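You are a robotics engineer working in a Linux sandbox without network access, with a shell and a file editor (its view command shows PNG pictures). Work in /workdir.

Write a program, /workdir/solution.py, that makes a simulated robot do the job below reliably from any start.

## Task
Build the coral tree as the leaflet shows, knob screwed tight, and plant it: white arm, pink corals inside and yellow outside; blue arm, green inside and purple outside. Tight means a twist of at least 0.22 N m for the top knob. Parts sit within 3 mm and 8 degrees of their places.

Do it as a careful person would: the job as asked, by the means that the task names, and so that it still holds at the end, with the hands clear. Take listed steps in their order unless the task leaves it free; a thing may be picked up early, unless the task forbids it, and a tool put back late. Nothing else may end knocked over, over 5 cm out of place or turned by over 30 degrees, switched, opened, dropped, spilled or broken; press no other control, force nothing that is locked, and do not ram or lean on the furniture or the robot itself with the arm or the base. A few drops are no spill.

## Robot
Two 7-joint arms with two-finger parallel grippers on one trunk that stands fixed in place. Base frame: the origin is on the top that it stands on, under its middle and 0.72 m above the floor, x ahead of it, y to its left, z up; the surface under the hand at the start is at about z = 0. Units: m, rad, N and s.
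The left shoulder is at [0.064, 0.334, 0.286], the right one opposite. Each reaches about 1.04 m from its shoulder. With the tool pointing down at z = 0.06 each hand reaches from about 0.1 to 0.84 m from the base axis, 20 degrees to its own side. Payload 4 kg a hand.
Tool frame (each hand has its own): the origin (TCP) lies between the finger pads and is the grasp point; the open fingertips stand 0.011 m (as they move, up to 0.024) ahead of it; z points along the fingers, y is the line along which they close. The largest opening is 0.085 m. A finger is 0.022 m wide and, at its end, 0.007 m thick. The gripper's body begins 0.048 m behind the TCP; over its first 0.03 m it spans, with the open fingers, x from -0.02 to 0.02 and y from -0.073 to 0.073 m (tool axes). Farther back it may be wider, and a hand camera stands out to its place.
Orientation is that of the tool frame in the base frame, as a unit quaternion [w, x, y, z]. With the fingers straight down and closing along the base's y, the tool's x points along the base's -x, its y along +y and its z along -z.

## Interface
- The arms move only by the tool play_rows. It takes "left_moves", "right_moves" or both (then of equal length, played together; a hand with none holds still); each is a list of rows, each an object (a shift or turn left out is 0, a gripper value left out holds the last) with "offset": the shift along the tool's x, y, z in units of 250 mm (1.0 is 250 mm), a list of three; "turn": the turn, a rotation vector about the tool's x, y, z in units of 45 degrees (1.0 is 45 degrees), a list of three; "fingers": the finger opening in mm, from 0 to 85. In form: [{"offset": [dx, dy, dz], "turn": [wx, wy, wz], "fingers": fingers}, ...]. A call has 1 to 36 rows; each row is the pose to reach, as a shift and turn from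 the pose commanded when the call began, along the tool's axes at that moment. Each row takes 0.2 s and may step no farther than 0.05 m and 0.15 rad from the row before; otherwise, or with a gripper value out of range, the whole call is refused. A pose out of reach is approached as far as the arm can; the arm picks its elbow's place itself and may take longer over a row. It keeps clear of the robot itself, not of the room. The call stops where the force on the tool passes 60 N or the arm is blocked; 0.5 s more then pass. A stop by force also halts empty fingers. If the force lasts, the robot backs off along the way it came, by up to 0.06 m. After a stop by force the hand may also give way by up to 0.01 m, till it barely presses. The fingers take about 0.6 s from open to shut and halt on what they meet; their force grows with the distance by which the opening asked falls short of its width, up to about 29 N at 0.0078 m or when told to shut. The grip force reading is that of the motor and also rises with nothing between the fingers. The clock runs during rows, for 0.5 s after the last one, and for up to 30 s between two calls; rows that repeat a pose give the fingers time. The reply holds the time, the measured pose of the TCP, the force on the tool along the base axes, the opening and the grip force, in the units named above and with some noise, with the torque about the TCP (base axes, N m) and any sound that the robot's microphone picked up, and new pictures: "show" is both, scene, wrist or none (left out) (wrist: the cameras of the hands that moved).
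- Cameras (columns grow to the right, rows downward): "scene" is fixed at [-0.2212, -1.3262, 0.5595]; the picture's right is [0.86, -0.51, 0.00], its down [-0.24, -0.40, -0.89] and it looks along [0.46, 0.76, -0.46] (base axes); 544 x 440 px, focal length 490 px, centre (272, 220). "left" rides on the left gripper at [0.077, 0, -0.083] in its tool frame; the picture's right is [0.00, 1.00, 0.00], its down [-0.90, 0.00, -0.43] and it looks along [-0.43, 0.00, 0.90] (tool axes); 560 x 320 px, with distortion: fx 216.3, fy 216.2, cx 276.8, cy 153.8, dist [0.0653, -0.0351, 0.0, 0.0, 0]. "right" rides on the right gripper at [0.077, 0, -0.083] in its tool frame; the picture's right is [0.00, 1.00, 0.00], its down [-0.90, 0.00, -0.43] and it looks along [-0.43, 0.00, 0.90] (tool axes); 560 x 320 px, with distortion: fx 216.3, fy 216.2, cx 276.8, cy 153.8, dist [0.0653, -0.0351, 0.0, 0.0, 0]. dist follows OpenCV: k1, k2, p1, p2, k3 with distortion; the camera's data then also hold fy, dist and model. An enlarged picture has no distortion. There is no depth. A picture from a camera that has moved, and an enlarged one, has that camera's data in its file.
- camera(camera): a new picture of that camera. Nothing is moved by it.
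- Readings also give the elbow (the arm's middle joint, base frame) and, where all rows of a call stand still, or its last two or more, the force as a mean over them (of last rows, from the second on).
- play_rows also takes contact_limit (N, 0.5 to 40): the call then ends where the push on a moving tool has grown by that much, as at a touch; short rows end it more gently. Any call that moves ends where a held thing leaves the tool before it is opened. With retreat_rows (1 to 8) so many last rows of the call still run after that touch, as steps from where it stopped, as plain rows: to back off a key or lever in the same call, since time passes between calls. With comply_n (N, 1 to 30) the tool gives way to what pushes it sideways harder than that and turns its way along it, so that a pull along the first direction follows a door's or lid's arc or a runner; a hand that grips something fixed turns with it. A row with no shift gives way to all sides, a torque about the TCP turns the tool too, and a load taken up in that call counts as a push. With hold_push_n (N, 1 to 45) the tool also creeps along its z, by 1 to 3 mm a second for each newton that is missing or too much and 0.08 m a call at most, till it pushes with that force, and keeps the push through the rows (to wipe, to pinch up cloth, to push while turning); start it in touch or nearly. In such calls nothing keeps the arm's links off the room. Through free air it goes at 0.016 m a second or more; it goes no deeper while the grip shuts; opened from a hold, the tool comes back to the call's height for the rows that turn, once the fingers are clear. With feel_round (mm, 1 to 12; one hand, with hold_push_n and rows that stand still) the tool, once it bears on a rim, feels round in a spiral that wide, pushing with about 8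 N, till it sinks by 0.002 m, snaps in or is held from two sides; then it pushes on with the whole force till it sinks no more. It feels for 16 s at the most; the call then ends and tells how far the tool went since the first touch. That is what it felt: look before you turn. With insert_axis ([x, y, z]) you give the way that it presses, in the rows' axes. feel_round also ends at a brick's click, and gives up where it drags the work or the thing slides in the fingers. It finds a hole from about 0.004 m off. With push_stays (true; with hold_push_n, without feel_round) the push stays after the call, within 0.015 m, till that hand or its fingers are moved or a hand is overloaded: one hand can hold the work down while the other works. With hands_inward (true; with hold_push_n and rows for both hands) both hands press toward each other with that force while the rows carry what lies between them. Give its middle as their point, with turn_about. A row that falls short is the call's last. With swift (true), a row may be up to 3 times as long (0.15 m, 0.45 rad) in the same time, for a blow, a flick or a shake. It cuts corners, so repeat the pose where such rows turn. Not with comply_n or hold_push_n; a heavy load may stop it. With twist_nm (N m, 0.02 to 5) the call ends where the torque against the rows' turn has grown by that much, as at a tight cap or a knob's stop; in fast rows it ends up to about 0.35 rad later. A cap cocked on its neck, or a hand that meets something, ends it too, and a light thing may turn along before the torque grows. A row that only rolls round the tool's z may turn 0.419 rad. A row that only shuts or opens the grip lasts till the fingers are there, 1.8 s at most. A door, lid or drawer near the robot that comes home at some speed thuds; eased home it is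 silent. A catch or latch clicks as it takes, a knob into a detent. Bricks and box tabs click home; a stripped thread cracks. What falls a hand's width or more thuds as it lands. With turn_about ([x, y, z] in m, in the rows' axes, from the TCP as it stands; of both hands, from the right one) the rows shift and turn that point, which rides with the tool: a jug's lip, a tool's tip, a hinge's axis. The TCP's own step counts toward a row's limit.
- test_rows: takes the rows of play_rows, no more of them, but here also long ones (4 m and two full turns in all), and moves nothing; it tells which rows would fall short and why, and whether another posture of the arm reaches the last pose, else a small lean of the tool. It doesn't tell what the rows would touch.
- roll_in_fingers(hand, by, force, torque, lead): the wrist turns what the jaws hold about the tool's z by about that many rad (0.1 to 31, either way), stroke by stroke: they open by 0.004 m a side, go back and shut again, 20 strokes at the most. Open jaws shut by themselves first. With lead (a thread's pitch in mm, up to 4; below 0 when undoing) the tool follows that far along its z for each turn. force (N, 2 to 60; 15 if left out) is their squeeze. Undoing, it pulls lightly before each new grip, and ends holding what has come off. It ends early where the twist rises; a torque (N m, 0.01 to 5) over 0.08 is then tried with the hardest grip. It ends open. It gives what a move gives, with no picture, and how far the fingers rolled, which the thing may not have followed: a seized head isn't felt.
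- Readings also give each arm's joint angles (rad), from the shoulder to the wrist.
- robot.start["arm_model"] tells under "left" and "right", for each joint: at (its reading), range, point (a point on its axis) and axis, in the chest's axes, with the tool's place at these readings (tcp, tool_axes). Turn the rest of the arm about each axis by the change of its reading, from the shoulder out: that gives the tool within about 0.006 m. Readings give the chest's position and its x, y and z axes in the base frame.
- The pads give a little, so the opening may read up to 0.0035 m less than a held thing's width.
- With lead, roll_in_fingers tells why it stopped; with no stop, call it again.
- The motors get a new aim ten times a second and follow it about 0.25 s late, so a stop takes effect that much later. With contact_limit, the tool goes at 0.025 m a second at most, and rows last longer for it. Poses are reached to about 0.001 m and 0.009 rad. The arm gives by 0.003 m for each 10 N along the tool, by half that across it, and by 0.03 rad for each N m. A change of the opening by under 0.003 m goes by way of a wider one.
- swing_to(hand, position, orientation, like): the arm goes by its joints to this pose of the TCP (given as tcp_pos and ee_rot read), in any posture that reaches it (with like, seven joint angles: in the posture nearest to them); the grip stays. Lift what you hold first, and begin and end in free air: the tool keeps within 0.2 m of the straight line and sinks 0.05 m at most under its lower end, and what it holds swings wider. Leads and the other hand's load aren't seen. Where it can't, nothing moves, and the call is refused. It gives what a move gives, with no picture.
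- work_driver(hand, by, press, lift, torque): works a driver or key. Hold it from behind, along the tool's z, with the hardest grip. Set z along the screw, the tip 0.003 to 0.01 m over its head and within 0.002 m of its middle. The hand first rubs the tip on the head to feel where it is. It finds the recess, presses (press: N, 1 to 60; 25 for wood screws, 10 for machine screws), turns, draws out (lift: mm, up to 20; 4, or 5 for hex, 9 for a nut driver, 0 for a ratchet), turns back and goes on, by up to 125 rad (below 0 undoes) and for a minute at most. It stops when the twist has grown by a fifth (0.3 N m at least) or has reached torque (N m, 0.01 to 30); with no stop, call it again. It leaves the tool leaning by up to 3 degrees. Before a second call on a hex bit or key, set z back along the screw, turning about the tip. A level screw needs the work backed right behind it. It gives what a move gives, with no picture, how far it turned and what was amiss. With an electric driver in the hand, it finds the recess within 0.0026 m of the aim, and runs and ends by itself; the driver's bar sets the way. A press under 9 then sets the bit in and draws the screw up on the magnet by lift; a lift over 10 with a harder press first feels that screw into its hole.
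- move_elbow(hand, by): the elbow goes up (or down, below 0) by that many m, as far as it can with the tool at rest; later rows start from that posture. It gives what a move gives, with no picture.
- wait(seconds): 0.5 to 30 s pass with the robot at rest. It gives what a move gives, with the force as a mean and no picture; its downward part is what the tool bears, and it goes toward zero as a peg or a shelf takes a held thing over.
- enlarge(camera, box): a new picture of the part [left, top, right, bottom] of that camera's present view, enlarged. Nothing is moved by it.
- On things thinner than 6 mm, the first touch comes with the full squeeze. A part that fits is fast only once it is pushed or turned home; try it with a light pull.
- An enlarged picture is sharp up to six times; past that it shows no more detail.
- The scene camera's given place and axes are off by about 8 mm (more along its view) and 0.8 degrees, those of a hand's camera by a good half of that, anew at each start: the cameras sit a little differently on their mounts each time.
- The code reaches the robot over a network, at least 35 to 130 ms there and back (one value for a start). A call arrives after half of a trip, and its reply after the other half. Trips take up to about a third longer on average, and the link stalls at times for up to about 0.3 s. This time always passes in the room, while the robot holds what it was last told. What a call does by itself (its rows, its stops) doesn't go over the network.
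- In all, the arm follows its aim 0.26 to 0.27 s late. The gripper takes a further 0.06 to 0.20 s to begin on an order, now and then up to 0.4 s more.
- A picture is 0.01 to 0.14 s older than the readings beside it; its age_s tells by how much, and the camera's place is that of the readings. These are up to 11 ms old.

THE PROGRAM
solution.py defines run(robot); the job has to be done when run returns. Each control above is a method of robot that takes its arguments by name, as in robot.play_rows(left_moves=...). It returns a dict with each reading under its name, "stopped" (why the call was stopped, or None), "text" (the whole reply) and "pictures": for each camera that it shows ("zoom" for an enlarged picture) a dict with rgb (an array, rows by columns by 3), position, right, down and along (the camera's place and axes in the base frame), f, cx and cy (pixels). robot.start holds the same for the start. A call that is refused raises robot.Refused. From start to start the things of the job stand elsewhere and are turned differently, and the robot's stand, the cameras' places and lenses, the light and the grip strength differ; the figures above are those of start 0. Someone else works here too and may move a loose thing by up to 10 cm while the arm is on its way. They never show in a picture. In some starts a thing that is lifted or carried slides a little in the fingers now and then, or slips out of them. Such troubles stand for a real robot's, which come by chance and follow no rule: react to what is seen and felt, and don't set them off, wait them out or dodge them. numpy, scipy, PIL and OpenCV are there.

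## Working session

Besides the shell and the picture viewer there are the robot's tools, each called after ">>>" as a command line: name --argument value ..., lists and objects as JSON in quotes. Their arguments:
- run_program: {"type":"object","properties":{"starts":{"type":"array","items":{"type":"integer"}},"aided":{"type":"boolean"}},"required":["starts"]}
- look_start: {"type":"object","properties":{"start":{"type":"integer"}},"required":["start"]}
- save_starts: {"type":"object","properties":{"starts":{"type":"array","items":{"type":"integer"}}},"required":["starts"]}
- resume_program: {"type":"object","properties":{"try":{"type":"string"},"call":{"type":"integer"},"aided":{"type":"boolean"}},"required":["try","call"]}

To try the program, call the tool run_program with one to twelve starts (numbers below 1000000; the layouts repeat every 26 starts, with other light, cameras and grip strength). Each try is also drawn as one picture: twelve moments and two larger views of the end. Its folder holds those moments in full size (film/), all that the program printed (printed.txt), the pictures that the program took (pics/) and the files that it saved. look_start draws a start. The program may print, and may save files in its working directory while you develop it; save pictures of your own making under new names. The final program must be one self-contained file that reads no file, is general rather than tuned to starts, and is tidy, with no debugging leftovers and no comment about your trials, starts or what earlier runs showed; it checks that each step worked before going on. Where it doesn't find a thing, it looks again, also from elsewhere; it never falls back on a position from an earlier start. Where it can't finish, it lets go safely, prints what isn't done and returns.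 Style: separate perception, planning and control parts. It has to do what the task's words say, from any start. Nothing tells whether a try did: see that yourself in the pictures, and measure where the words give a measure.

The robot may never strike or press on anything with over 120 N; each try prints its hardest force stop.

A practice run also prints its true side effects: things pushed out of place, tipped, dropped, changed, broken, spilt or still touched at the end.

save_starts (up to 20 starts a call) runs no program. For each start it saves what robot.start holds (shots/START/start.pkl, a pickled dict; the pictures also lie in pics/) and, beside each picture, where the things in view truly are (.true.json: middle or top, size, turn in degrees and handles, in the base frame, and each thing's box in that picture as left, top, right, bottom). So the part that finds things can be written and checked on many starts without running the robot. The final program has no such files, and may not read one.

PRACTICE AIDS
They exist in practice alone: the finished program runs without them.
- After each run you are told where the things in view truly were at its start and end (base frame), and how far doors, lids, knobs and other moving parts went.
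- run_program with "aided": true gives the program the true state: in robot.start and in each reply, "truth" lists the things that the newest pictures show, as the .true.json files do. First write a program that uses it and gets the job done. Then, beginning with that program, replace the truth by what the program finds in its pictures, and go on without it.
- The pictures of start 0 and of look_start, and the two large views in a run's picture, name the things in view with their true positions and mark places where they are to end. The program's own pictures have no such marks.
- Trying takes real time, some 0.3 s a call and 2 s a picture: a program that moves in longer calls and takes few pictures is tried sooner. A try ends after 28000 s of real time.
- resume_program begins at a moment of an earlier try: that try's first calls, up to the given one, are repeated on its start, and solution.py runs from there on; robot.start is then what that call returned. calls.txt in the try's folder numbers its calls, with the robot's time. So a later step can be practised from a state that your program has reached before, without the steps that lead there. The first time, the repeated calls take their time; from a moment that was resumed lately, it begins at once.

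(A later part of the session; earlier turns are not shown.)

>>> run_program --starts '[341,343,344,348,349,350,352,353,357,359,361,362]'

```text
start 341: the program ran to its end; ended at 1264 s after 551 calls; force stops 0; side effects: none; picture: runs/039_start341/film.png
truly, at the start (base frame, m): ballast weight middle [0.108, 0.061, 0.008], turned -117.0 degrees; ballast weight middle [0.415, 0.061, 0.008], turned -117.0 degrees; long collar middle [0.146, -0.329, 0.025], turned -69.0 degrees; white arm middle [0.312, -0.529, 0.006], turned 11.0 degrees; long collar middle [0.131, -0.197, 0.025], turned -87.0 degrees; blue arm middle [0.321, -0.421, 0.006], turned 0.0 degrees; short collar middle [0.341, -0.318, 0.013], turned -67.0 degrees; number tag middle [0.403, -0.213, 0.004], turned -81.0 degrees; pink coral middle [0.287, 0.199, 0.033], turned -103.0 degrees; pink coral middle [0.405, 0.229, 0.033], turned -53.0 degrees; yellow coral middle [0.457, 0.217, 0.041], turned -103.0 degrees; yellow coral middle [0.339, 0.187, 0.041], turned -53.0 degrees; green coral middle [0.299, 0.254, 0.029], turned -103.0 degrees; green coral middle [0.392, 0.174, 0.029], turned -53.0 degrees; purple coral middle [0.352, 0.241, 0.037], turned -103.0 degrees; purple coral middle [0.445, 0.162, 0.037], turned -53.0 degrees
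truly, at the end (base frame, m): ballast weight middle [0.29, -0.048, 0.02], turned -90.0 degrees; ballast weight middle [0.291, -0.193, 0.02], turned -90.0 degrees; long collar middle [0.291, -0.12, 0.037], turned -90.0 degrees; white arm middle [0.29, -0.121, 0.068], turned 90.0 degrees; long collar middle [0.291, -0.12, 0.099], turned 180.0 degrees; blue arm middle [0.291, -0.12, 0.13], turned 0.0 degrees; short collar middle [0.291, -0.12, 0.148], turned 0.0 degrees; number tag middle [0.291, -0.12, 0.165], turned -90.0 degrees; pink coral middle [0.289, -0.2, 0.083], turned 0.0 degrees; pink coral middle [0.291, -0.04, 0.083], turned 33.0 degrees; yellow coral middle [0.289, -0.251, 0.09], turned 105.0 degrees; yellow coral middle [0.29, 0.009, 0.091], turned -41.0 degrees; green coral middle [0.351, -0.12, 0.141], turned -105.0 degrees; green coral middle [0.231, -0.12, 0.141], turned -42.0 degrees; purple coral middle [0.4, -0.121, 0.148], turned -121.0 degrees; purple coral middle [0.181, -0.12, 0.148], turned -54.0 degrees
Trying again, as the ballast weight is not between the fingers.
Trying again, as the ballast weight has slipped out of the fingers.
Trying again, as the long collar has slipped out of the fingers.
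The coral tree is built, tight and planted.

start 343: the program ran to its end; ended at 1159 s after 492 calls; force stops 0; side effects: none; picture: runs/039_start343/film.png
truly, at the start (base frame, m): ballast weight middle [0.194, -0.264, 0.008], turned -71.0 degrees; ballast weight middle [0.406, -0.348, 0.008], turned -104.0 degrees; long collar middle [0.142, -0.671, 0.025], turned -117.0 degrees; white arm middle [0.296, -0.912, 0.006], turned 16.0 degrees; long collar middle [0.214, -0.711, 0.025], turned -109.0 degrees; blue arm middle [0.278, -0.802, 0.006], turned -2.0 degrees; short collar middle [0.296, -0.721, 0.013], turned -109.0 degrees; number tag middle [0.385, -0.735, 0.004], turned -73.0 degrees; pink coral middle [0.305, -0.212, 0.033], turned -96.0 degrees; pink coral middle [0.418, -0.168, 0.033], turned -46.0 degrees; yellow coral middle [0.472, -0.174, 0.041], turned -96.0 degrees; yellow coral middle [0.358, -0.218, 0.041], turned -46.0 degrees; green coral middle [0.311, -0.156, 0.029], turned -96.0 degrees; green coral middle [0.412, -0.224, 0.029], turned -46.0 degrees; purple coral middle [0.364, -0.162, 0.037], turned -96.0 degrees; purple coral middle [0.466, -0.23, 0.037], turned -46.0 degrees
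truly, at the end (base frame, m): ballast weight middle [0.29, -0.448, 0.02], turned -90.0 degrees; ballast weight middle [0.29, -0.593, 0.02], turned 90.0 degrees; long collar middle [0.29, -0.52, 0.099], turned -90.0 degrees; white arm middle [0.29, -0.52, 0.068], turned 90.0 degrees; long collar middle [0.29, -0.52, 0.037], turned -90.0 degrees; blue arm middle [0.29, -0.52, 0.13], turned 180.0 degrees; short collar middle [0.29, -0.52, 0.148], turned -91.0 degrees; number tag middle [0.29, -0.52, 0.165], turned -91.0 degrees; pink coral middle [0.29, -0.439, 0.083], turned -30.0 degrees; pink coral middle [0.29, -0.6, 0.083], turned -117.0 degrees; yellow coral middle [0.29, -0.649, 0.091], turned 105.0 degrees; yellow coral middle [0.29, -0.39, 0.091], turned -72.0 degrees; green coral middle [0.231, -0.519, 0.141], turned -105.0 degrees; green coral middle [0.35, -0.52, 0.141], turned -42.0 degrees; purple coral middle [0.18, -0.519, 0.148], turned -166.0 degrees; purple coral middle [0.4, -0.521, 0.148], turned -101.0 degrees
The coral tree is built, tight and planted.

start 344: the program ran to its end; ended at 1074 s after 472 calls; force stops 0; side effects: none; picture: runs/039_start344/film.png
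truly, at the start (base frame, m): ballast weight middle [0.415, 0.075, 0.008], turned -112.0 degrees; long collar middle [0.136, -0.28, 0.025], turned -111.0 degrees; white arm middle [0.37, -0.48, 0.006], turned 0.0 degrees; long collar middle [0.249, -0.326, 0.025], turned -63.0 degrees; blue arm middle [0.285, -0.409, 0.006], turned 4.0 degrees; short collar middle [0.378, -0.267, 0.013], turned -107.0 degrees; number tag middle [0.36, -0.328, 0.004], turned -91.0 degrees; pink coral middle [0.19, 0.201, 0.033], turned -102.0 degrees; pink coral middle [0.307, 0.233, 0.033], turned -52.0 degrees; yellow coral middle [0.36, 0.221, 0.041], turned -102.0 degrees; yellow coral middle [0.242, 0.189, 0.041], turned -52.0 degrees; green coral middle [0.201, 0.255, 0.029], turned -102.0 degrees; green coral middle [0.295, 0.178, 0.029], turned -52.0 degrees; purple coral middle [0.254, 0.244, 0.037], turned -102.0 degrees; purple coral middle [0.348, 0.166, 0.037], turned -52.0 degrees; top knob middle [0.406, -0.014, 0.018], turned -58.0 degrees
truly, at the end (base frame, m): ballast weight middle [0.291, -0.048, 0.02], turned 90.0 degrees; ballast weight middle [0.29, -0.193, 0.02], turned -90.0 degrees; long collar middle [0.291, -0.121, 0.037], turned -1.0 degrees; white arm middle [0.291, -0.12, 0.068], turned 90.0 degrees; long collar middle [0.291, -0.12, 0.099], turned 0.0 degrees; blue arm middle [0.291, -0.121, 0.13], turned 0.0 degrees; short collar middle [0.291, -0.12, 0.148], turned -90.0 degrees; number tag middle [0.291, -0.12, 0.165], turned -90.0 degrees; pink coral middle [0.291, -0.2, 0.083], turned 0.0 degrees; pink coral middle [0.291, -0.04, 0.083], turned 33.0 degrees; yellow coral middle [0.29, -0.25, 0.091], turned 90.0 degrees; yellow coral middle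 [0.291, 0.01, 0.09], turned -12.0 degrees; green coral middle [0.351, -0.121, 0.141], turned -105.0 degrees; green coral middle [0.231, -0.12, 0.141], turned -42.0 degrees; purple coral middle [0.4, -0.121, 0.148], turned -120.0 degrees; purple coral middle [0.181, -0.121, 0.148], turned -55.0 degrees
The coral tree is built, tight and planted.

start 348: the program ran to its end; ended at 1054 s after 452 calls; force stops 0; side effects: none; picture: runs/039_start348/film.png
truly, at the start (base frame, m): ballast weight middle [0.118, -0.049, 0.008], turned -62.0 degrees; ballast weight middle [0.43, 0.064, 0.008], turned -80.0 degrees; long collar middle [0.206, -0.26, 0.025], turned -73.0 degrees; white arm middle [0.365, -0.548, 0.006], turned 11.0 degrees; long collar middle [0.239, -0.352, 0.025], turned -99.0 degrees; blue arm middle [0.279, -0.463, 0.006], turned 0.0 degrees; short collar middle [0.445, -0.298, 0.013], turned -120.0 degrees; number tag middle [0.422, -0.375, 0.004], turned -77.0 degrees; pink coral middle [0.3, 0.168, 0.033], turned -92.0 degrees; pink coral middle [0.409, 0.221, 0.033], turned -42.0 degrees; yellow coral middle [0.463, 0.219, 0.041], turned -92.0 degrees; yellow coral middle [0.354, 0.166, 0.041], turned -42.0 degrees; green coral middle [0.301, 0.224, 0.029], turned -92.0 degrees; green coral middle [0.408, 0.165, 0.029], turned -42.0 degrees; purple coral middle [0.355, 0.222, 0.037], turned -92.0 degrees; purple coral middle [0.462, 0.163, 0.037], turned -42.0 degrees
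truly, at the end (base frame, m): ballast weight middle [0.341, -0.098, 0.02], turned 90.0 degrees; ballast weight middle [0.339, -0.243, 0.02], turned -91.0 degrees; long collar middle [0.339, -0.171, 0.037], turned -91.0 degrees; white arm middle [0.34, -0.17, 0.068], turned 89.0 degrees; long collar middle [0.34, -0.17, 0.099], turned -91.0 degrees; blue arm middle [0.34, -0.17, 0.13], turned -1.0 degrees; short collar middle [0.34, -0.17, 0.148], turned -91.0 degrees; number tag middle [0.34, -0.171, 0.165], turned -1.0 degrees; pink coral middle [0.338, -0.25, 0.083], turned -1.0 degrees; pink coral middle [0.342, -0.09, 0.083], turned 33.0 degrees; yellow coral middle [0.338, -0.3, 0.091], turned 104.0 degrees; yellow coral middle [0.343, -0.041, 0.091], turned -14.0 degrees; green coral middle [0.4, -0.171, 0.141], turned -105.0 degrees; green coral middle [0.28, -0.169, 0.141], turned -42.0 degrees; purple coral middle [0.449, -0.172, 0.148], turned -121.0 degrees; purple coral middle [0.23, -0.169, 0.148], turned -55.0 degrees
The coral tree is built, tight and planted.

start 349: the program ran to its end; ended at 1184 s after 516 calls; force stops 0; side effects: none; picture: runs/039_start349/film.png
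truly, at the start (base frame, m): ballast weight middle [0.122, -0.053, 0.008], turned -84.0 degrees; ballast weight middle [0.431, 0.069, 0.008], turned -89.0 degrees; long collar middle [0.08, -0.213, 0.025], turned -59.0 degrees; white arm middle [0.376, -0.525, 0.006], turned 0.0 degrees; long collar middle [0.172, -0.286, 0.025], turned -69.0 degrees; blue arm middle [0.244, -0.435, 0.006], turned -5.0 degrees; short collar middle [0.23, -0.299, 0.013], turned -58.0 degrees; number tag middle [0.298, -0.338, 0.004], turned -96.0 degrees; pink coral middle [0.247, 0.18, 0.033], turned -86.0 degrees; pink coral middle [0.351, 0.244, 0.033], turned -36.0 degrees; yellow coral middle [0.405, 0.247, 0.041], turned -86.0 degrees; yellow coral middle [0.301, 0.184, 0.041], turned -36.0 degrees; green coral middle [0.243, 0.236, 0.029], turned -86.0 degrees; green coral middle [0.355, 0.188, 0.029], turned -36.0 degrees; purple coral middle [0.297, 0.239, 0.037], turned -86.0 degrees; purple coral middle [0.409, 0.191, 0.037], turned -36.0 degrees
truly, at the end (base frame, m): ballast weight middle [0.29, -0.192, 0.02], turned -90.0 degrees; ballast weight middle [0.289, -0.048, 0.02], turned 90.0 degrees; long collar middle [0.29, -0.12, 0.099], turned -1.0 degrees; white arm middle [0.289, -0.119, 0.068], turned 90.0 degrees; long collar middle [0.29, -0.12, 0.037], turned 90.0 degrees; blue arm middle [0.29, -0.119, 0.13], turned -1.0 degrees; short collar middle [0.29, -0.119, 0.148], turned -90.0 degrees; number tag middle [0.29, -0.119, 0.165], turned -90.0 degrees; pink coral middle [0.289, -0.039, 0.083], turned -15.0 degrees; pink coral middle [0.289, -0.2, 0.083], turned -118.0 degrees; yellow coral middle [0.289, -0.25, 0.091], turned 90.0 degrees; yellow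 coral middle [0.29, 0.011, 0.091], turned 155.0 degrees; green coral middle [0.229, -0.118, 0.141], turned 74.0 degrees; green coral middle [0.35, -0.121, 0.141], turned -41.0 degrees; purple coral middle [0.179, -0.117, 0.148], turned 134.0 degrees; purple coral middle [0.4, -0.121, 0.148], turned -69.0 degrees
The coral tree is built, tight and planted.

start 350: the program ran to its end; ended at 1252 s after 536 calls; force stops 0; side effects: none; picture: runs/039_start350/film.png
truly, at the start (base frame, m): ballast weight middle [0.197, -0.32, 0.008], turned -83.0 degrees; ballast weight middle [0.427, -0.311, 0.008], turned -94.0 degrees; long collar middle [0.178, -0.623, 0.025], turned -123.0 degrees; white arm middle [0.403, -0.906, 0.006], turned 3.0 degrees; long collar middle [0.299, -0.683, 0.025], turned -101.0 degrees; blue arm middle [0.386, -0.804, 0.006], turned 6.0 degrees; short collar middle [0.399, -0.645, 0.013], turned -94.0 degrees; number tag middle [0.417, -0.721, 0.004], turned -104.0 degrees; pink coral middle [0.316, -0.204, 0.033], turned -93.0 degrees; pink coral middle [0.427, -0.153, 0.033], turned -43.0 degrees; yellow coral middle [0.481, -0.155, 0.041], turned -93.0 degrees; yellow coral middle [0.37, -0.206, 0.041], turned -43.0 degrees; green coral middle [0.319, -0.148, 0.029], turned -93.0 degrees; green coral middle [0.424, -0.209, 0.029], turned -43.0 degrees; purple coral middle [0.373, -0.151, 0.037], turned -93.0 degrees; purple coral middle [0.479, -0.211, 0.037], turned -43.0 degrees
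truly, at the end (base frame, m): ballast weight middle [0.291, -0.446, 0.02], turned 90.0 degrees; ballast weight middle [0.291, -0.59, 0.02], turned -90.0 degrees; long collar middle [0.29, -0.518, 0.037], turned 0.0 degrees; white arm middle [0.291, -0.518, 0.068], turned 90.0 degrees; long collar middle [0.291, -0.519, 0.099], turned -91.0 degrees; blue arm middle [0.291, -0.518, 0.13], turned -1.0 degrees; short collar middle [0.29, -0.518, 0.148], turned -90.0 degrees; number tag middle [0.291, -0.519, 0.165], turned -90.0 degrees; pink coral middle [0.292, -0.438, 0.083], turned -31.0 degrees; pink coral middle [0.291, -0.599, 0.083], turned -116.0 degrees; yellow coral middle [0.29, -0.648, 0.091], turned 105.0 degrees; yellow coral middle [0.292, -0.388, 0.091], turned 138.0 degrees; green coral middle [0.351, -0.518, 0.141], turned -90.0 degrees; green coral middle [0.23, -0.517, 0.141], turned -41.0 degrees; purple coral middle [0.401, -0.519, 0.148], turned -165.0 degrees; purple coral middle [0.181, -0.518, 0.148], turned -116.0 degrees
Trying again, as the ballast weight is not between the fingers.
The coral tree is built, tight and planted.

start 352: the program ran to its end; ended at 1082 s after 476 calls; force stops 0; side effects: none; picture: runs/039_start352/film.png
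truly, at the start (base frame, m): ballast weight middle [0.156, -0.011, 0.008], turned -62.0 degrees; ballast weight middle [0.445, 0.013, 0.008], turned -117.0 degrees; long collar middle [0.169, -0.258, 0.025], turned -101.0 degrees; white arm middle [0.342, -0.58, 0.006], turned -7.0 degrees; long collar middle [0.263, -0.329, 0.025], turned -101.0 degrees; blue arm middle [0.253, -0.473, 0.006], turned -11.0 degrees; short collar middle [0.363, -0.34, 0.013], turned -116.0 degrees; number tag middle [0.464, -0.293, 0.004], turned -92.0 degrees; pink coral middle [0.259, 0.159, 0.033], turned -92.0 degrees; pink coral middle [0.369, 0.21, 0.033], turned -42.0 degrees; yellow coral middle [0.423, 0.208, 0.041], turned -92.0 degrees; yellow coral middle [0.313, 0.156, 0.041], turned -42.0 degrees; green coral middle [0.261, 0.215, 0.029], turned -92.0 degrees; green coral middle [0.367, 0.154, 0.029], turned -42.0 degrees; purple coral middle [0.315, 0.212, 0.037], turned -92.0 degrees; purple coral middle [0.421, 0.152, 0.037], turned -42.0 degrees
truly, at the end (base frame, m): ballast weight middle [0.34, -0.097, 0.02], turned 90.0 degrees; ballast weight middle [0.341, -0.241, 0.02], turned -90.0 degrees; long collar middle [0.34, -0.17, 0.037], turned -90.0 degrees; white arm middle [0.34, -0.169, 0.068], turned 90.0 degrees; long collar middle [0.34, -0.169, 0.099], turned -90.0 degrees; blue arm middle [0.341, -0.17, 0.13], turned 0.0 degrees; short collar middle [0.341, -0.169, 0.148], turned 0.0 degrees; number tag middle [0.341, -0.169, 0.165], turned -90.0 degrees; pink coral middle [0.341, -0.09, 0.083], turned 165.0 degrees; pink coral middle [0.341, -0.249, 0.083], turned -115.0 degrees; yellow coral middle [0.339, -0.039, 0.09], turned -75.0 degrees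; yellow coral middle [0.34, -0.299, 0.091], turned 168.0 degrees; green coral middle [0.28, -0.17, 0.141], turned -105.0 degrees; green coral middle [0.401, -0.17, 0.141], turned -41.0 degrees; purple coral middle [0.231, -0.17, 0.148], turned -120.0 degrees; purple coral middle [0.451, -0.171, 0.148], turned -67.0 degrees
The coral tree is built, tight and planted.

start 353: the program ran to its end; ended at 1140 s after 497 calls; force stops 0; side effects: none; picture: runs/039_start353/film.png
truly, at the start (base frame, m): ballast weight middle [0.207, -0.328, 0.008], turned -104.0 degrees; ballast weight middle [0.41, -0.383, 0.008], turned -123.0 degrees; long collar middle [0.227, -0.671, 0.025], turned -93.0 degrees; white arm middle [0.369, -0.916, 0.006], turned -9.0 degrees; long collar middle [0.326, -0.675, 0.025], turned -84.0 degrees; blue arm middle [0.303, -0.811, 0.006], turned -9.0 degrees; short collar middle [0.307, -0.725, 0.013], turned -94.0 degrees; number tag middle [0.422, -0.71, 0.004], turned -77.0 degrees; pink coral middle [0.293, -0.17, 0.033], turned -101.0 degrees; pink coral middle [0.41, -0.136, 0.033], turned -51.0 degrees; yellow coral middle [0.463, -0.146, 0.041], turned -101.0 degrees; yellow coral middle [0.346, -0.181, 0.041], turned -51.0 degrees; green coral middle [0.304, -0.115, 0.029], turned -101.0 degrees; green coral middle [0.399, -0.191, 0.029], turned -51.0 degrees; purple coral middle [0.357, -0.126, 0.037], turned -101.0 degrees; purple coral middle [0.452, -0.202, 0.037], turned -51.0 degrees
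truly, at the end (base frame, m): ballast weight middle [0.29, -0.447, 0.02], turned -90.0 degrees; ballast weight middle [0.291, -0.592, 0.02], turned -90.0 degrees; long collar middle [0.29, -0.519, 0.037], turned 90.0 degrees; white arm middle [0.29, -0.519, 0.068], turned 90.0 degrees; long collar middle [0.291, -0.519, 0.099], turned -90.0 degrees; blue arm middle [0.291, -0.519, 0.13], turned 0.0 degrees; short collar middle [0.291, -0.519, 0.148], turned -90.0 degrees; number tag middle [0.291, -0.52, 0.165], turned -90.0 degrees; pink coral middle [0.29, -0.439, 0.083], turned -30.0 degrees; pink coral middle [0.29, -0.6, 0.083], turned -132.0 degrees; yellow coral middle [0.29, -0.389, 0.091], turned -120.0 degrees; yellow coral middle [0.29, -0.649, 0.091], turned 169.0 degrees; green coral middle [0.231, -0.519, 0.141], turned 105.0 degrees; green coral middle [0.351, -0.519, 0.141], turned -43.0 degrees; purple coral middle [0.181, -0.519, 0.148], turned 180.0 degrees; purple coral middle [0.401, -0.52, 0.148], turned -115.0 degrees
The coral tree is built, tight and planted.

start 357: the program ran to its end; ended at 1169 s after 524 calls; force stops 0; side effects: none; picture: runs/039_start357/film.png
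truly, at the start (base frame, m): ballast weight middle [0.167, -0.022, 0.008], turned -112.0 degrees; ballast weight middle [0.412, 0.029, 0.008], turned -107.0 degrees; long collar middle [0.159, -0.289, 0.025], turned -62.0 degrees; white arm middle [0.326, -0.553, 0.006], turned 2.0 degrees; long collar middle [0.283, -0.324, 0.025], turned -89.0 degrees; blue arm middle [0.402, -0.472, 0.006], turned -4.0 degrees; short collar middle [0.376, -0.379, 0.013], turned -84.0 degrees; number tag middle [0.459, -0.332, 0.004], turned -106.0 degrees; pink coral middle [0.137, 0.134, 0.033], turned -80.0 degrees; pink coral middle [0.233, 0.208, 0.033], turned -30.0 degrees; yellow coral middle [0.286, 0.218, 0.041], turned -80.0 degrees; yellow coral middle [0.19, 0.143, 0.041], turned -30.0 degrees; green coral middle [0.243, 0.153, 0.029], turned -30.0 degrees; purple coral middle [0.18, 0.198, 0.037], turned -80.0 degrees; purple coral middle [0.297, 0.163, 0.037], turned -30.0 degrees; top knob middle [0.333, -0.018, 0.018], turned -91.0 degrees
truly, at the end (base frame, m): ballast weight middle [0.34, -0.099, 0.02], turned -90.0 degrees; ballast weight middle [0.34, -0.243, 0.02], turned -90.0 degrees; long collar middle [0.34, -0.171, 0.099], turned -180.0 degrees; white arm middle [0.34, -0.171, 0.068], turned 90.0 degrees; long collar middle [0.34, -0.17, 0.037], turned -180.0 degrees; blue arm middle [0.34, -0.17, 0.13], turned 0.0 degrees; short collar middle [0.34, -0.171, 0.148], turned -90.0 degrees; number tag middle [0.34, -0.17, 0.165], turned 0.0 degrees; pink coral middle [0.34, -0.251, 0.083], turned -165.0 degrees; pink coral middle [0.34, -0.09, 0.083], turned 33.0 degrees; yellow coral middle [0.34, -0.301, 0.091], turned 105.0 degrees; yellow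 coral middle [0.341, -0.04, 0.091], turned -11.0 degrees; green coral middle [0.28, -0.17, 0.141], turned -105.0 degrees; green coral middle [0.4, -0.171, 0.141], turned -40.0 degrees; purple coral middle [0.23, -0.17, 0.148], turned -120.0 degrees; purple coral middle [0.451, -0.171, 0.148], turned -69.0 degrees
Trying again, as the ballast weight is not between the fingers.
The coral tree is built, tight and planted.

start 359: the program ran to its end; ended at 1154 s after 512 calls; force stops 0; side effects: none; picture: runs/039_start359/film.png
truly, at the start (base frame, m): ballast weight middle [0.103, 0.016, 0.008], turned -84.0 degrees; ballast weight middle [0.393, 0.065, 0.008], turned -116.0 degrees; long collar middle [0.17, -0.301, 0.025], turned -72.0 degrees; white arm middle [0.196, -0.518, 0.006], turned 3.0 degrees; long collar middle [0.311, -0.268, 0.025], turned -104.0 degrees; blue arm middle [0.263, -0.407, 0.006], turned -3.0 degrees; short collar middle [0.251, -0.305, 0.013], turned -68.0 degrees; number tag middle [0.399, -0.286, 0.004], turned -85.0 degrees; pink coral middle [0.33, 0.219, 0.033], turned -104.0 degrees; pink coral middle [0.448, 0.246, 0.033], turned -54.0 degrees; yellow coral middle [0.5, 0.233, 0.041], turned -104.0 degrees; yellow coral middle [0.382, 0.205, 0.041], turned -54.0 degrees; green coral middle [0.344, 0.273, 0.029], turned -104.0 degrees; green coral middle [0.434, 0.192, 0.029], turned -54.0 degrees; purple coral middle [0.396, 0.259, 0.037], turned -104.0 degrees; purple coral middle [0.487, 0.178, 0.037], turned -54.0 degrees
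truly, at the end (base frame, m): ballast weight middle [0.291, -0.047, 0.02], turned 90.0 degrees; ballast weight middle [0.29, -0.192, 0.02], turned -90.0 degrees; long collar middle [0.29, -0.12, 0.099], turned 90.0 degrees; white arm middle [0.29, -0.12, 0.068], turned 90.0 degrees; long collar middle [0.29, -0.119, 0.037], turned -90.0 degrees; blue arm middle [0.29, -0.12, 0.13], turned 0.0 degrees; short collar middle [0.29, -0.119, 0.148], turned 0.0 degrees; number tag middle [0.29, -0.119, 0.165], turned -90.0 degrees; pink coral middle [0.29, -0.039, 0.083], turned -15.0 degrees; pink coral middle [0.29, -0.2, 0.083], turned -117.0 degrees; yellow coral middle [0.289, -0.25, 0.091], turned 105.0 degrees; yellow coral middle [0.29, 0.011, 0.091], turned 154.0 degrees; green coral middle [0.23, -0.12, 0.141], turned -105.0 degrees; green coral middle [0.35, -0.12, 0.141], turned -41.0 degrees; purple coral middle [0.18, -0.12, 0.148], turned -165.0 degrees; purple coral middle [0.4, -0.12, 0.148], turned -100.0 degrees
Trying again, as the long collar is not where it was.
The coral tree is built, tight and planted.

start 361: the program ran to its end; ended at 1221 s after 523 calls; force stops 0; side effects: none; picture: runs/039_start361/film.png
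truly, at the start (base frame, m): ballast weight middle [0.19, -0.291, 0.008], turned -92.0 degrees; ballast weight middle [0.41, -0.365, 0.008], turned -81.0 degrees; long collar middle [0.105, -0.626, 0.025], turned -103.0 degrees; white arm middle [0.209, -0.913, 0.006], turned 8.0 degrees; long collar middle [0.192, -0.682, 0.025], turned -119.0 degrees; blue arm middle [0.257, -0.813, 0.006], turned 3.0 degrees; short collar middle [0.335, -0.696, 0.013], turned -113.0 degrees; number tag middle [0.412, -0.716, 0.004], turned -86.0 degrees; pink coral middle [0.108, -0.201, 0.033], turned -83.0 degrees; pink coral middle [0.208, -0.132, 0.033], turned -33.0 degrees; yellow coral middle [0.261, -0.125, 0.041], turned -83.0 degrees; yellow coral middle [0.162, -0.195, 0.041], turned -33.0 degrees; green coral middle [0.101, -0.146, 0.029], turned -83.0 degrees; green coral middle [0.215, -0.187, 0.029], turned -33.0 degrees; purple coral middle [0.154, -0.139, 0.037], turned -83.0 degrees; purple coral middle [0.269, -0.181, 0.037], turned -33.0 degrees
truly, at the end (base frame, m): ballast weight middle [0.294, -0.445, 0.02], turned -92.0 degrees; ballast weight middle [0.288, -0.59, 0.02], turned 88.0 degrees; long collar middle [0.291, -0.517, 0.099], turned -92.0 degrees; white arm middle [0.291, -0.518, 0.068], turned -92.0 degrees; long collar middle [0.291, -0.517, 0.037], turned -92.0 degrees; blue arm middle [0.292, -0.518, 0.13], turned -3.0 degrees; short collar middle [0.292, -0.517, 0.148], turned -93.0 degrees; number tag middle [0.291, -0.518, 0.165], turned -93.0 degrees; pink coral middle [0.288, -0.598, 0.083], turned 164.0 degrees; pink coral middle [0.294, -0.438, 0.083], turned 17.0 degrees; yellow coral middle [0.295, -0.389, 0.091], turned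 -152.0 degrees; yellow coral middle [0.285, -0.648, 0.091], turned 164.0 degrees; green coral middle [0.351, -0.521, 0.141], turned 164.0 degrees; green coral middle [0.232, -0.516, 0.141], turned 165.0 degrees; purple coral middle [0.402, -0.523, 0.148], turned -152.0 degrees; purple coral middle [0.181, -0.513, 0.148], turned -163.0 degrees
The coral tree is built, tight and planted.

start 362: the program ran to its end; ended at 1103 s after 495 calls; force stops 0; side effects: none; picture: runs/039_start362/film.png
truly, at the start (base frame, m): ballast weight middle [0.165, -0.335, 0.008], turned -81.0 degrees; ballast weight middle [0.417, -0.357, 0.008], turned -117.0 degrees; long collar middle [0.111, -0.737, 0.025], turned -70.0 degrees; white arm middle [0.316, -0.912, 0.006], turned -9.0 degrees; long collar middle [0.179, -0.707, 0.025], turned -104.0 degrees; blue arm middle [0.208, -0.816, 0.006], turned -5.0 degrees; short collar middle [0.235, -0.733, 0.013], turned -54.0 degrees; number tag middle [0.407, -0.64, 0.004], turned -64.0 degrees; pink coral middle [0.293, -0.211, 0.033], turned -94.0 degrees; pink coral middle [0.405, -0.163, 0.033], turned -44.0 degrees; yellow coral middle [0.459, -0.167, 0.041], turned -94.0 degrees; yellow coral middle [0.347, -0.215, 0.041], turned -44.0 degrees; green coral middle [0.298, -0.155, 0.029], turned -94.0 degrees; green coral middle [0.401, -0.219, 0.029], turned -44.0 degrees; purple coral middle [0.351, -0.159, 0.037], turned -94.0 degrees; purple coral middle [0.455, -0.223, 0.037], turned -44.0 degrees
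truly, at the end (base frame, m): ballast weight middle [0.29, -0.449, 0.02], turned -90.0 degrees; ballast weight middle [0.289, -0.593, 0.02], turned -90.0 degrees; long collar middle [0.29, -0.521, 0.037], turned 0.0 degrees; white arm middle [0.29, -0.52, 0.068], turned 90.0 degrees; long collar middle [0.29, -0.521, 0.099], turned 0.0 degrees; blue arm middle [0.29, -0.521, 0.13], turned 0.0 degrees; short collar middle [0.29, -0.52, 0.148], turned 0.0 degrees; number tag middle [0.29, -0.521, 0.165], turned -90.0 degrees; pink coral middle [0.29, -0.441, 0.083], turned -30.0 degrees; pink coral middle [0.289, -0.6, 0.083], turned -117.0 degrees; yellow coral middle [0.291, -0.391, 0.091], turned -90.0 degrees; yellow coral middle [0.29, -0.65, 0.091], turned 169.0 degrees; green coral middle [0.23, -0.521, 0.141], turned -105.0 degrees; green coral middle [0.35, -0.521, 0.141], turned -43.0 degrees; purple coral middle [0.18, -0.52, 0.148], turned -165.0 degrees; purple coral middle [0.4, -0.521, 0.148], turned -85.0 degrees
The coral tree is built, tight and planted.
```

```bash
cd /workdir && cmp solution.py core.py && echo same && wc -l solution.py && python -m py_compile solution.py && echo compiles && ls && ls -d */039* 2>/dev/null; find . -maxdepth 3 -path '*039*' | head -40
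```

```text
same
2359 solution.py
compiles
__pycache__
ba0.py
build.py
core.py
dev.py
dropc.py
dropl.py
dropx.py
e1.py
ed.py
ev.sh
evl.sh
fit.py
lg.sh
logx.py
lostx.py
mkres.py
mks2.py
mkscenes.py
mock.py
mont.py
ov.py
ov2.py
pics
rect.py
resx.py
rsurvey.py
runs
scenes
seg.sh
sh.py
shots
show.py
solution.py
src
st.py
start0
stopx.py
t1.py
t10.py
t11.py
t12.py
t13.py
t14.py
t15.py
t16.py
t17.py
t18.py
t19.py
t2.py
t20.py
t21.py
t22.py
t23.py
t24.py
t25.py
t26.py
t27.py
t28.py
t29.py
t3.py
t30.py
t31.py
t32.py
t33.py
t34.py
t35.py
t36.py
t37.py
t38.py
t39.py
t4.py
t40.py
t41.py
t42.py
t43.py
t44.py
t45.py
t46.py
t47.py
t48.py
t49.py
t5.py
t50.py
t51.py
t52.py
t53.py
t54.py
t55.py
t56.py
t57.py
t58.py
t59.py
t6.py
t60.py
t61.py
t62.py
t63.py
t64.py
t65.py
t7.py
t8.py
t9.py
tmp
topview.py
xlib.py
runs/039_start341
runs/039_start343
runs/039_start344
runs/039_start348
runs/039_start349
runs/039_start350
runs/039_start352
runs/039_start353
runs/039_start357
runs/039_start359
runs/039_start361
runs/039_start362
./runs/039_start350
./runs/039_start350/film
./runs/039_start350/calls.txt
./runs/039_start350/solution.py
./runs/039_start350/printed.txt
./runs/039_start350/pics
./runs/039_start350/film.png
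./runs/039_start341
./runs/039_start341/film
./runs/039_start341/calls.txt
./runs/039_start341/solution.py
./runs/039_start341/printed.txt
./runs/039_start341/pics
./runs/039_start341/film.png
./runs/039_start348
./runs/039_start348/film
./runs/039_start348/calls.txt
./runs/039_start348/solution.py
./runs/039_start348/printed.txt
./runs/039_start348/pics
./runs/039_start348/film.png
./runs/039_start352
./runs/039_start352/film
./runs/039_start352/calls.txt
./runs/039_start352/solution.py
./runs/039_start352/printed.txt
./runs/039_start352/pics
./runs/039_start352/film.png
./runs/039_start362
./runs/039_start362/film
./runs/039_start362/calls.txt
./runs/039_start362/solution.py
./runs/039_start362/printed.txt
./runs/039_start362/pics
./runs/039_start362/film.png
./runs/039_start357
./runs/039_start357/film
./runs/039_start357/calls.txt
./runs/039_start357/solution.py
./runs/039_start357/printed.txt
```

```bash
cd /workdir && for d in runs/039_*; do echo "== $d"; cmp $d/solution.py solution.py; cat $d/printed.txt; done
```

```text
== runs/039_start341
Trying again, as the ballast weight is not between the fingers.
Trying again, as the ballast weight has slipped out of the fingers.
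Trying again, as the long collar has slipped out of the fingers.
The coral tree is built, tight and planted.
== runs/039_start343
The coral tree is built, tight and planted.
== runs/039_start344
The coral tree is built, tight and planted.
== runs/039_start348
The coral tree is built, tight and planted.
== runs/039_start349
The coral tree is built, tight and planted.
== runs/039_start350
Trying again, as the ballast weight is not between the fingers.
The coral tree is built, tight and planted.
== runs/039_start352
The coral tree is built, tight and planted.
== runs/039_start353
The coral tree is built, tight and planted.
== runs/039_start357
Trying again, as the ballast weight is not between the fingers.
The coral tree is built, tight and planted.
== runs/039_start359
Trying again, as the long collar is not where it was.
The coral tree is built, tight and planted.
== runs/039_start361
The coral tree is built, tight and planted.
== runs/039_start362
The coral tree is built, tight and planted.
```

View /workdir/runs/039_start361/film.png

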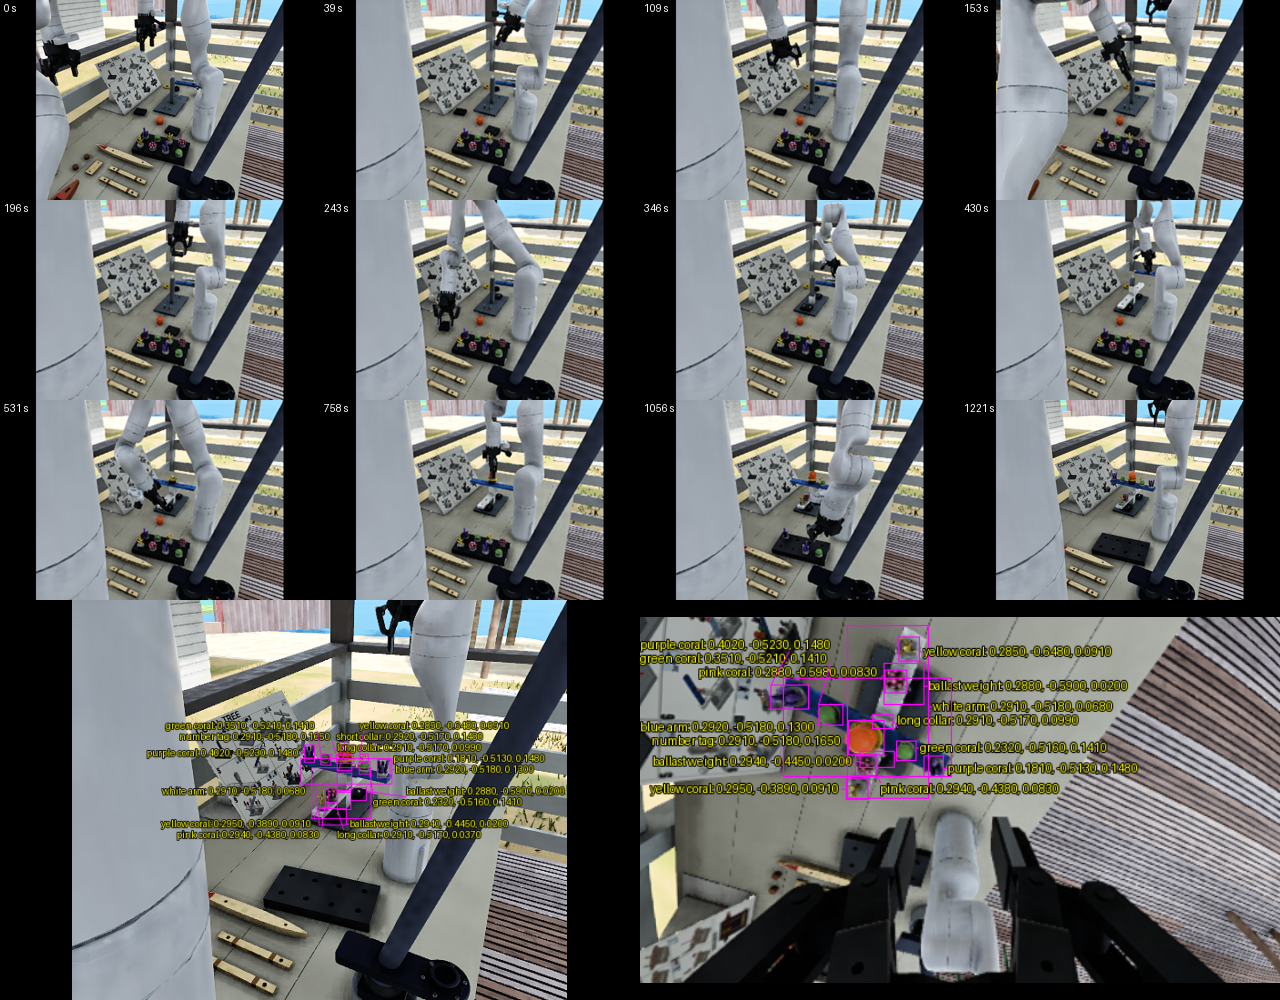

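View /workdir/runs/039_start341/film.png

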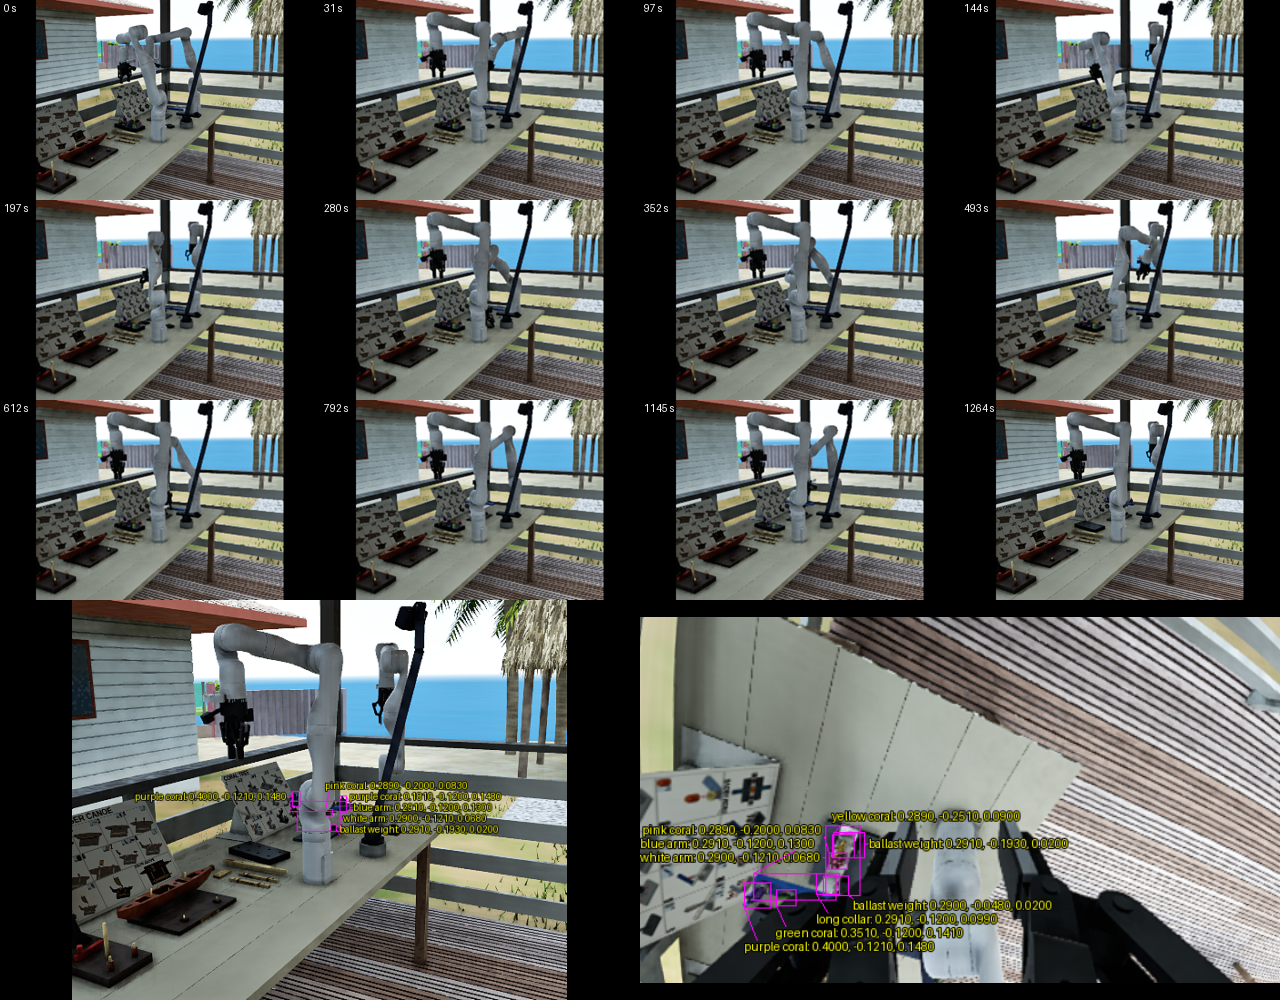

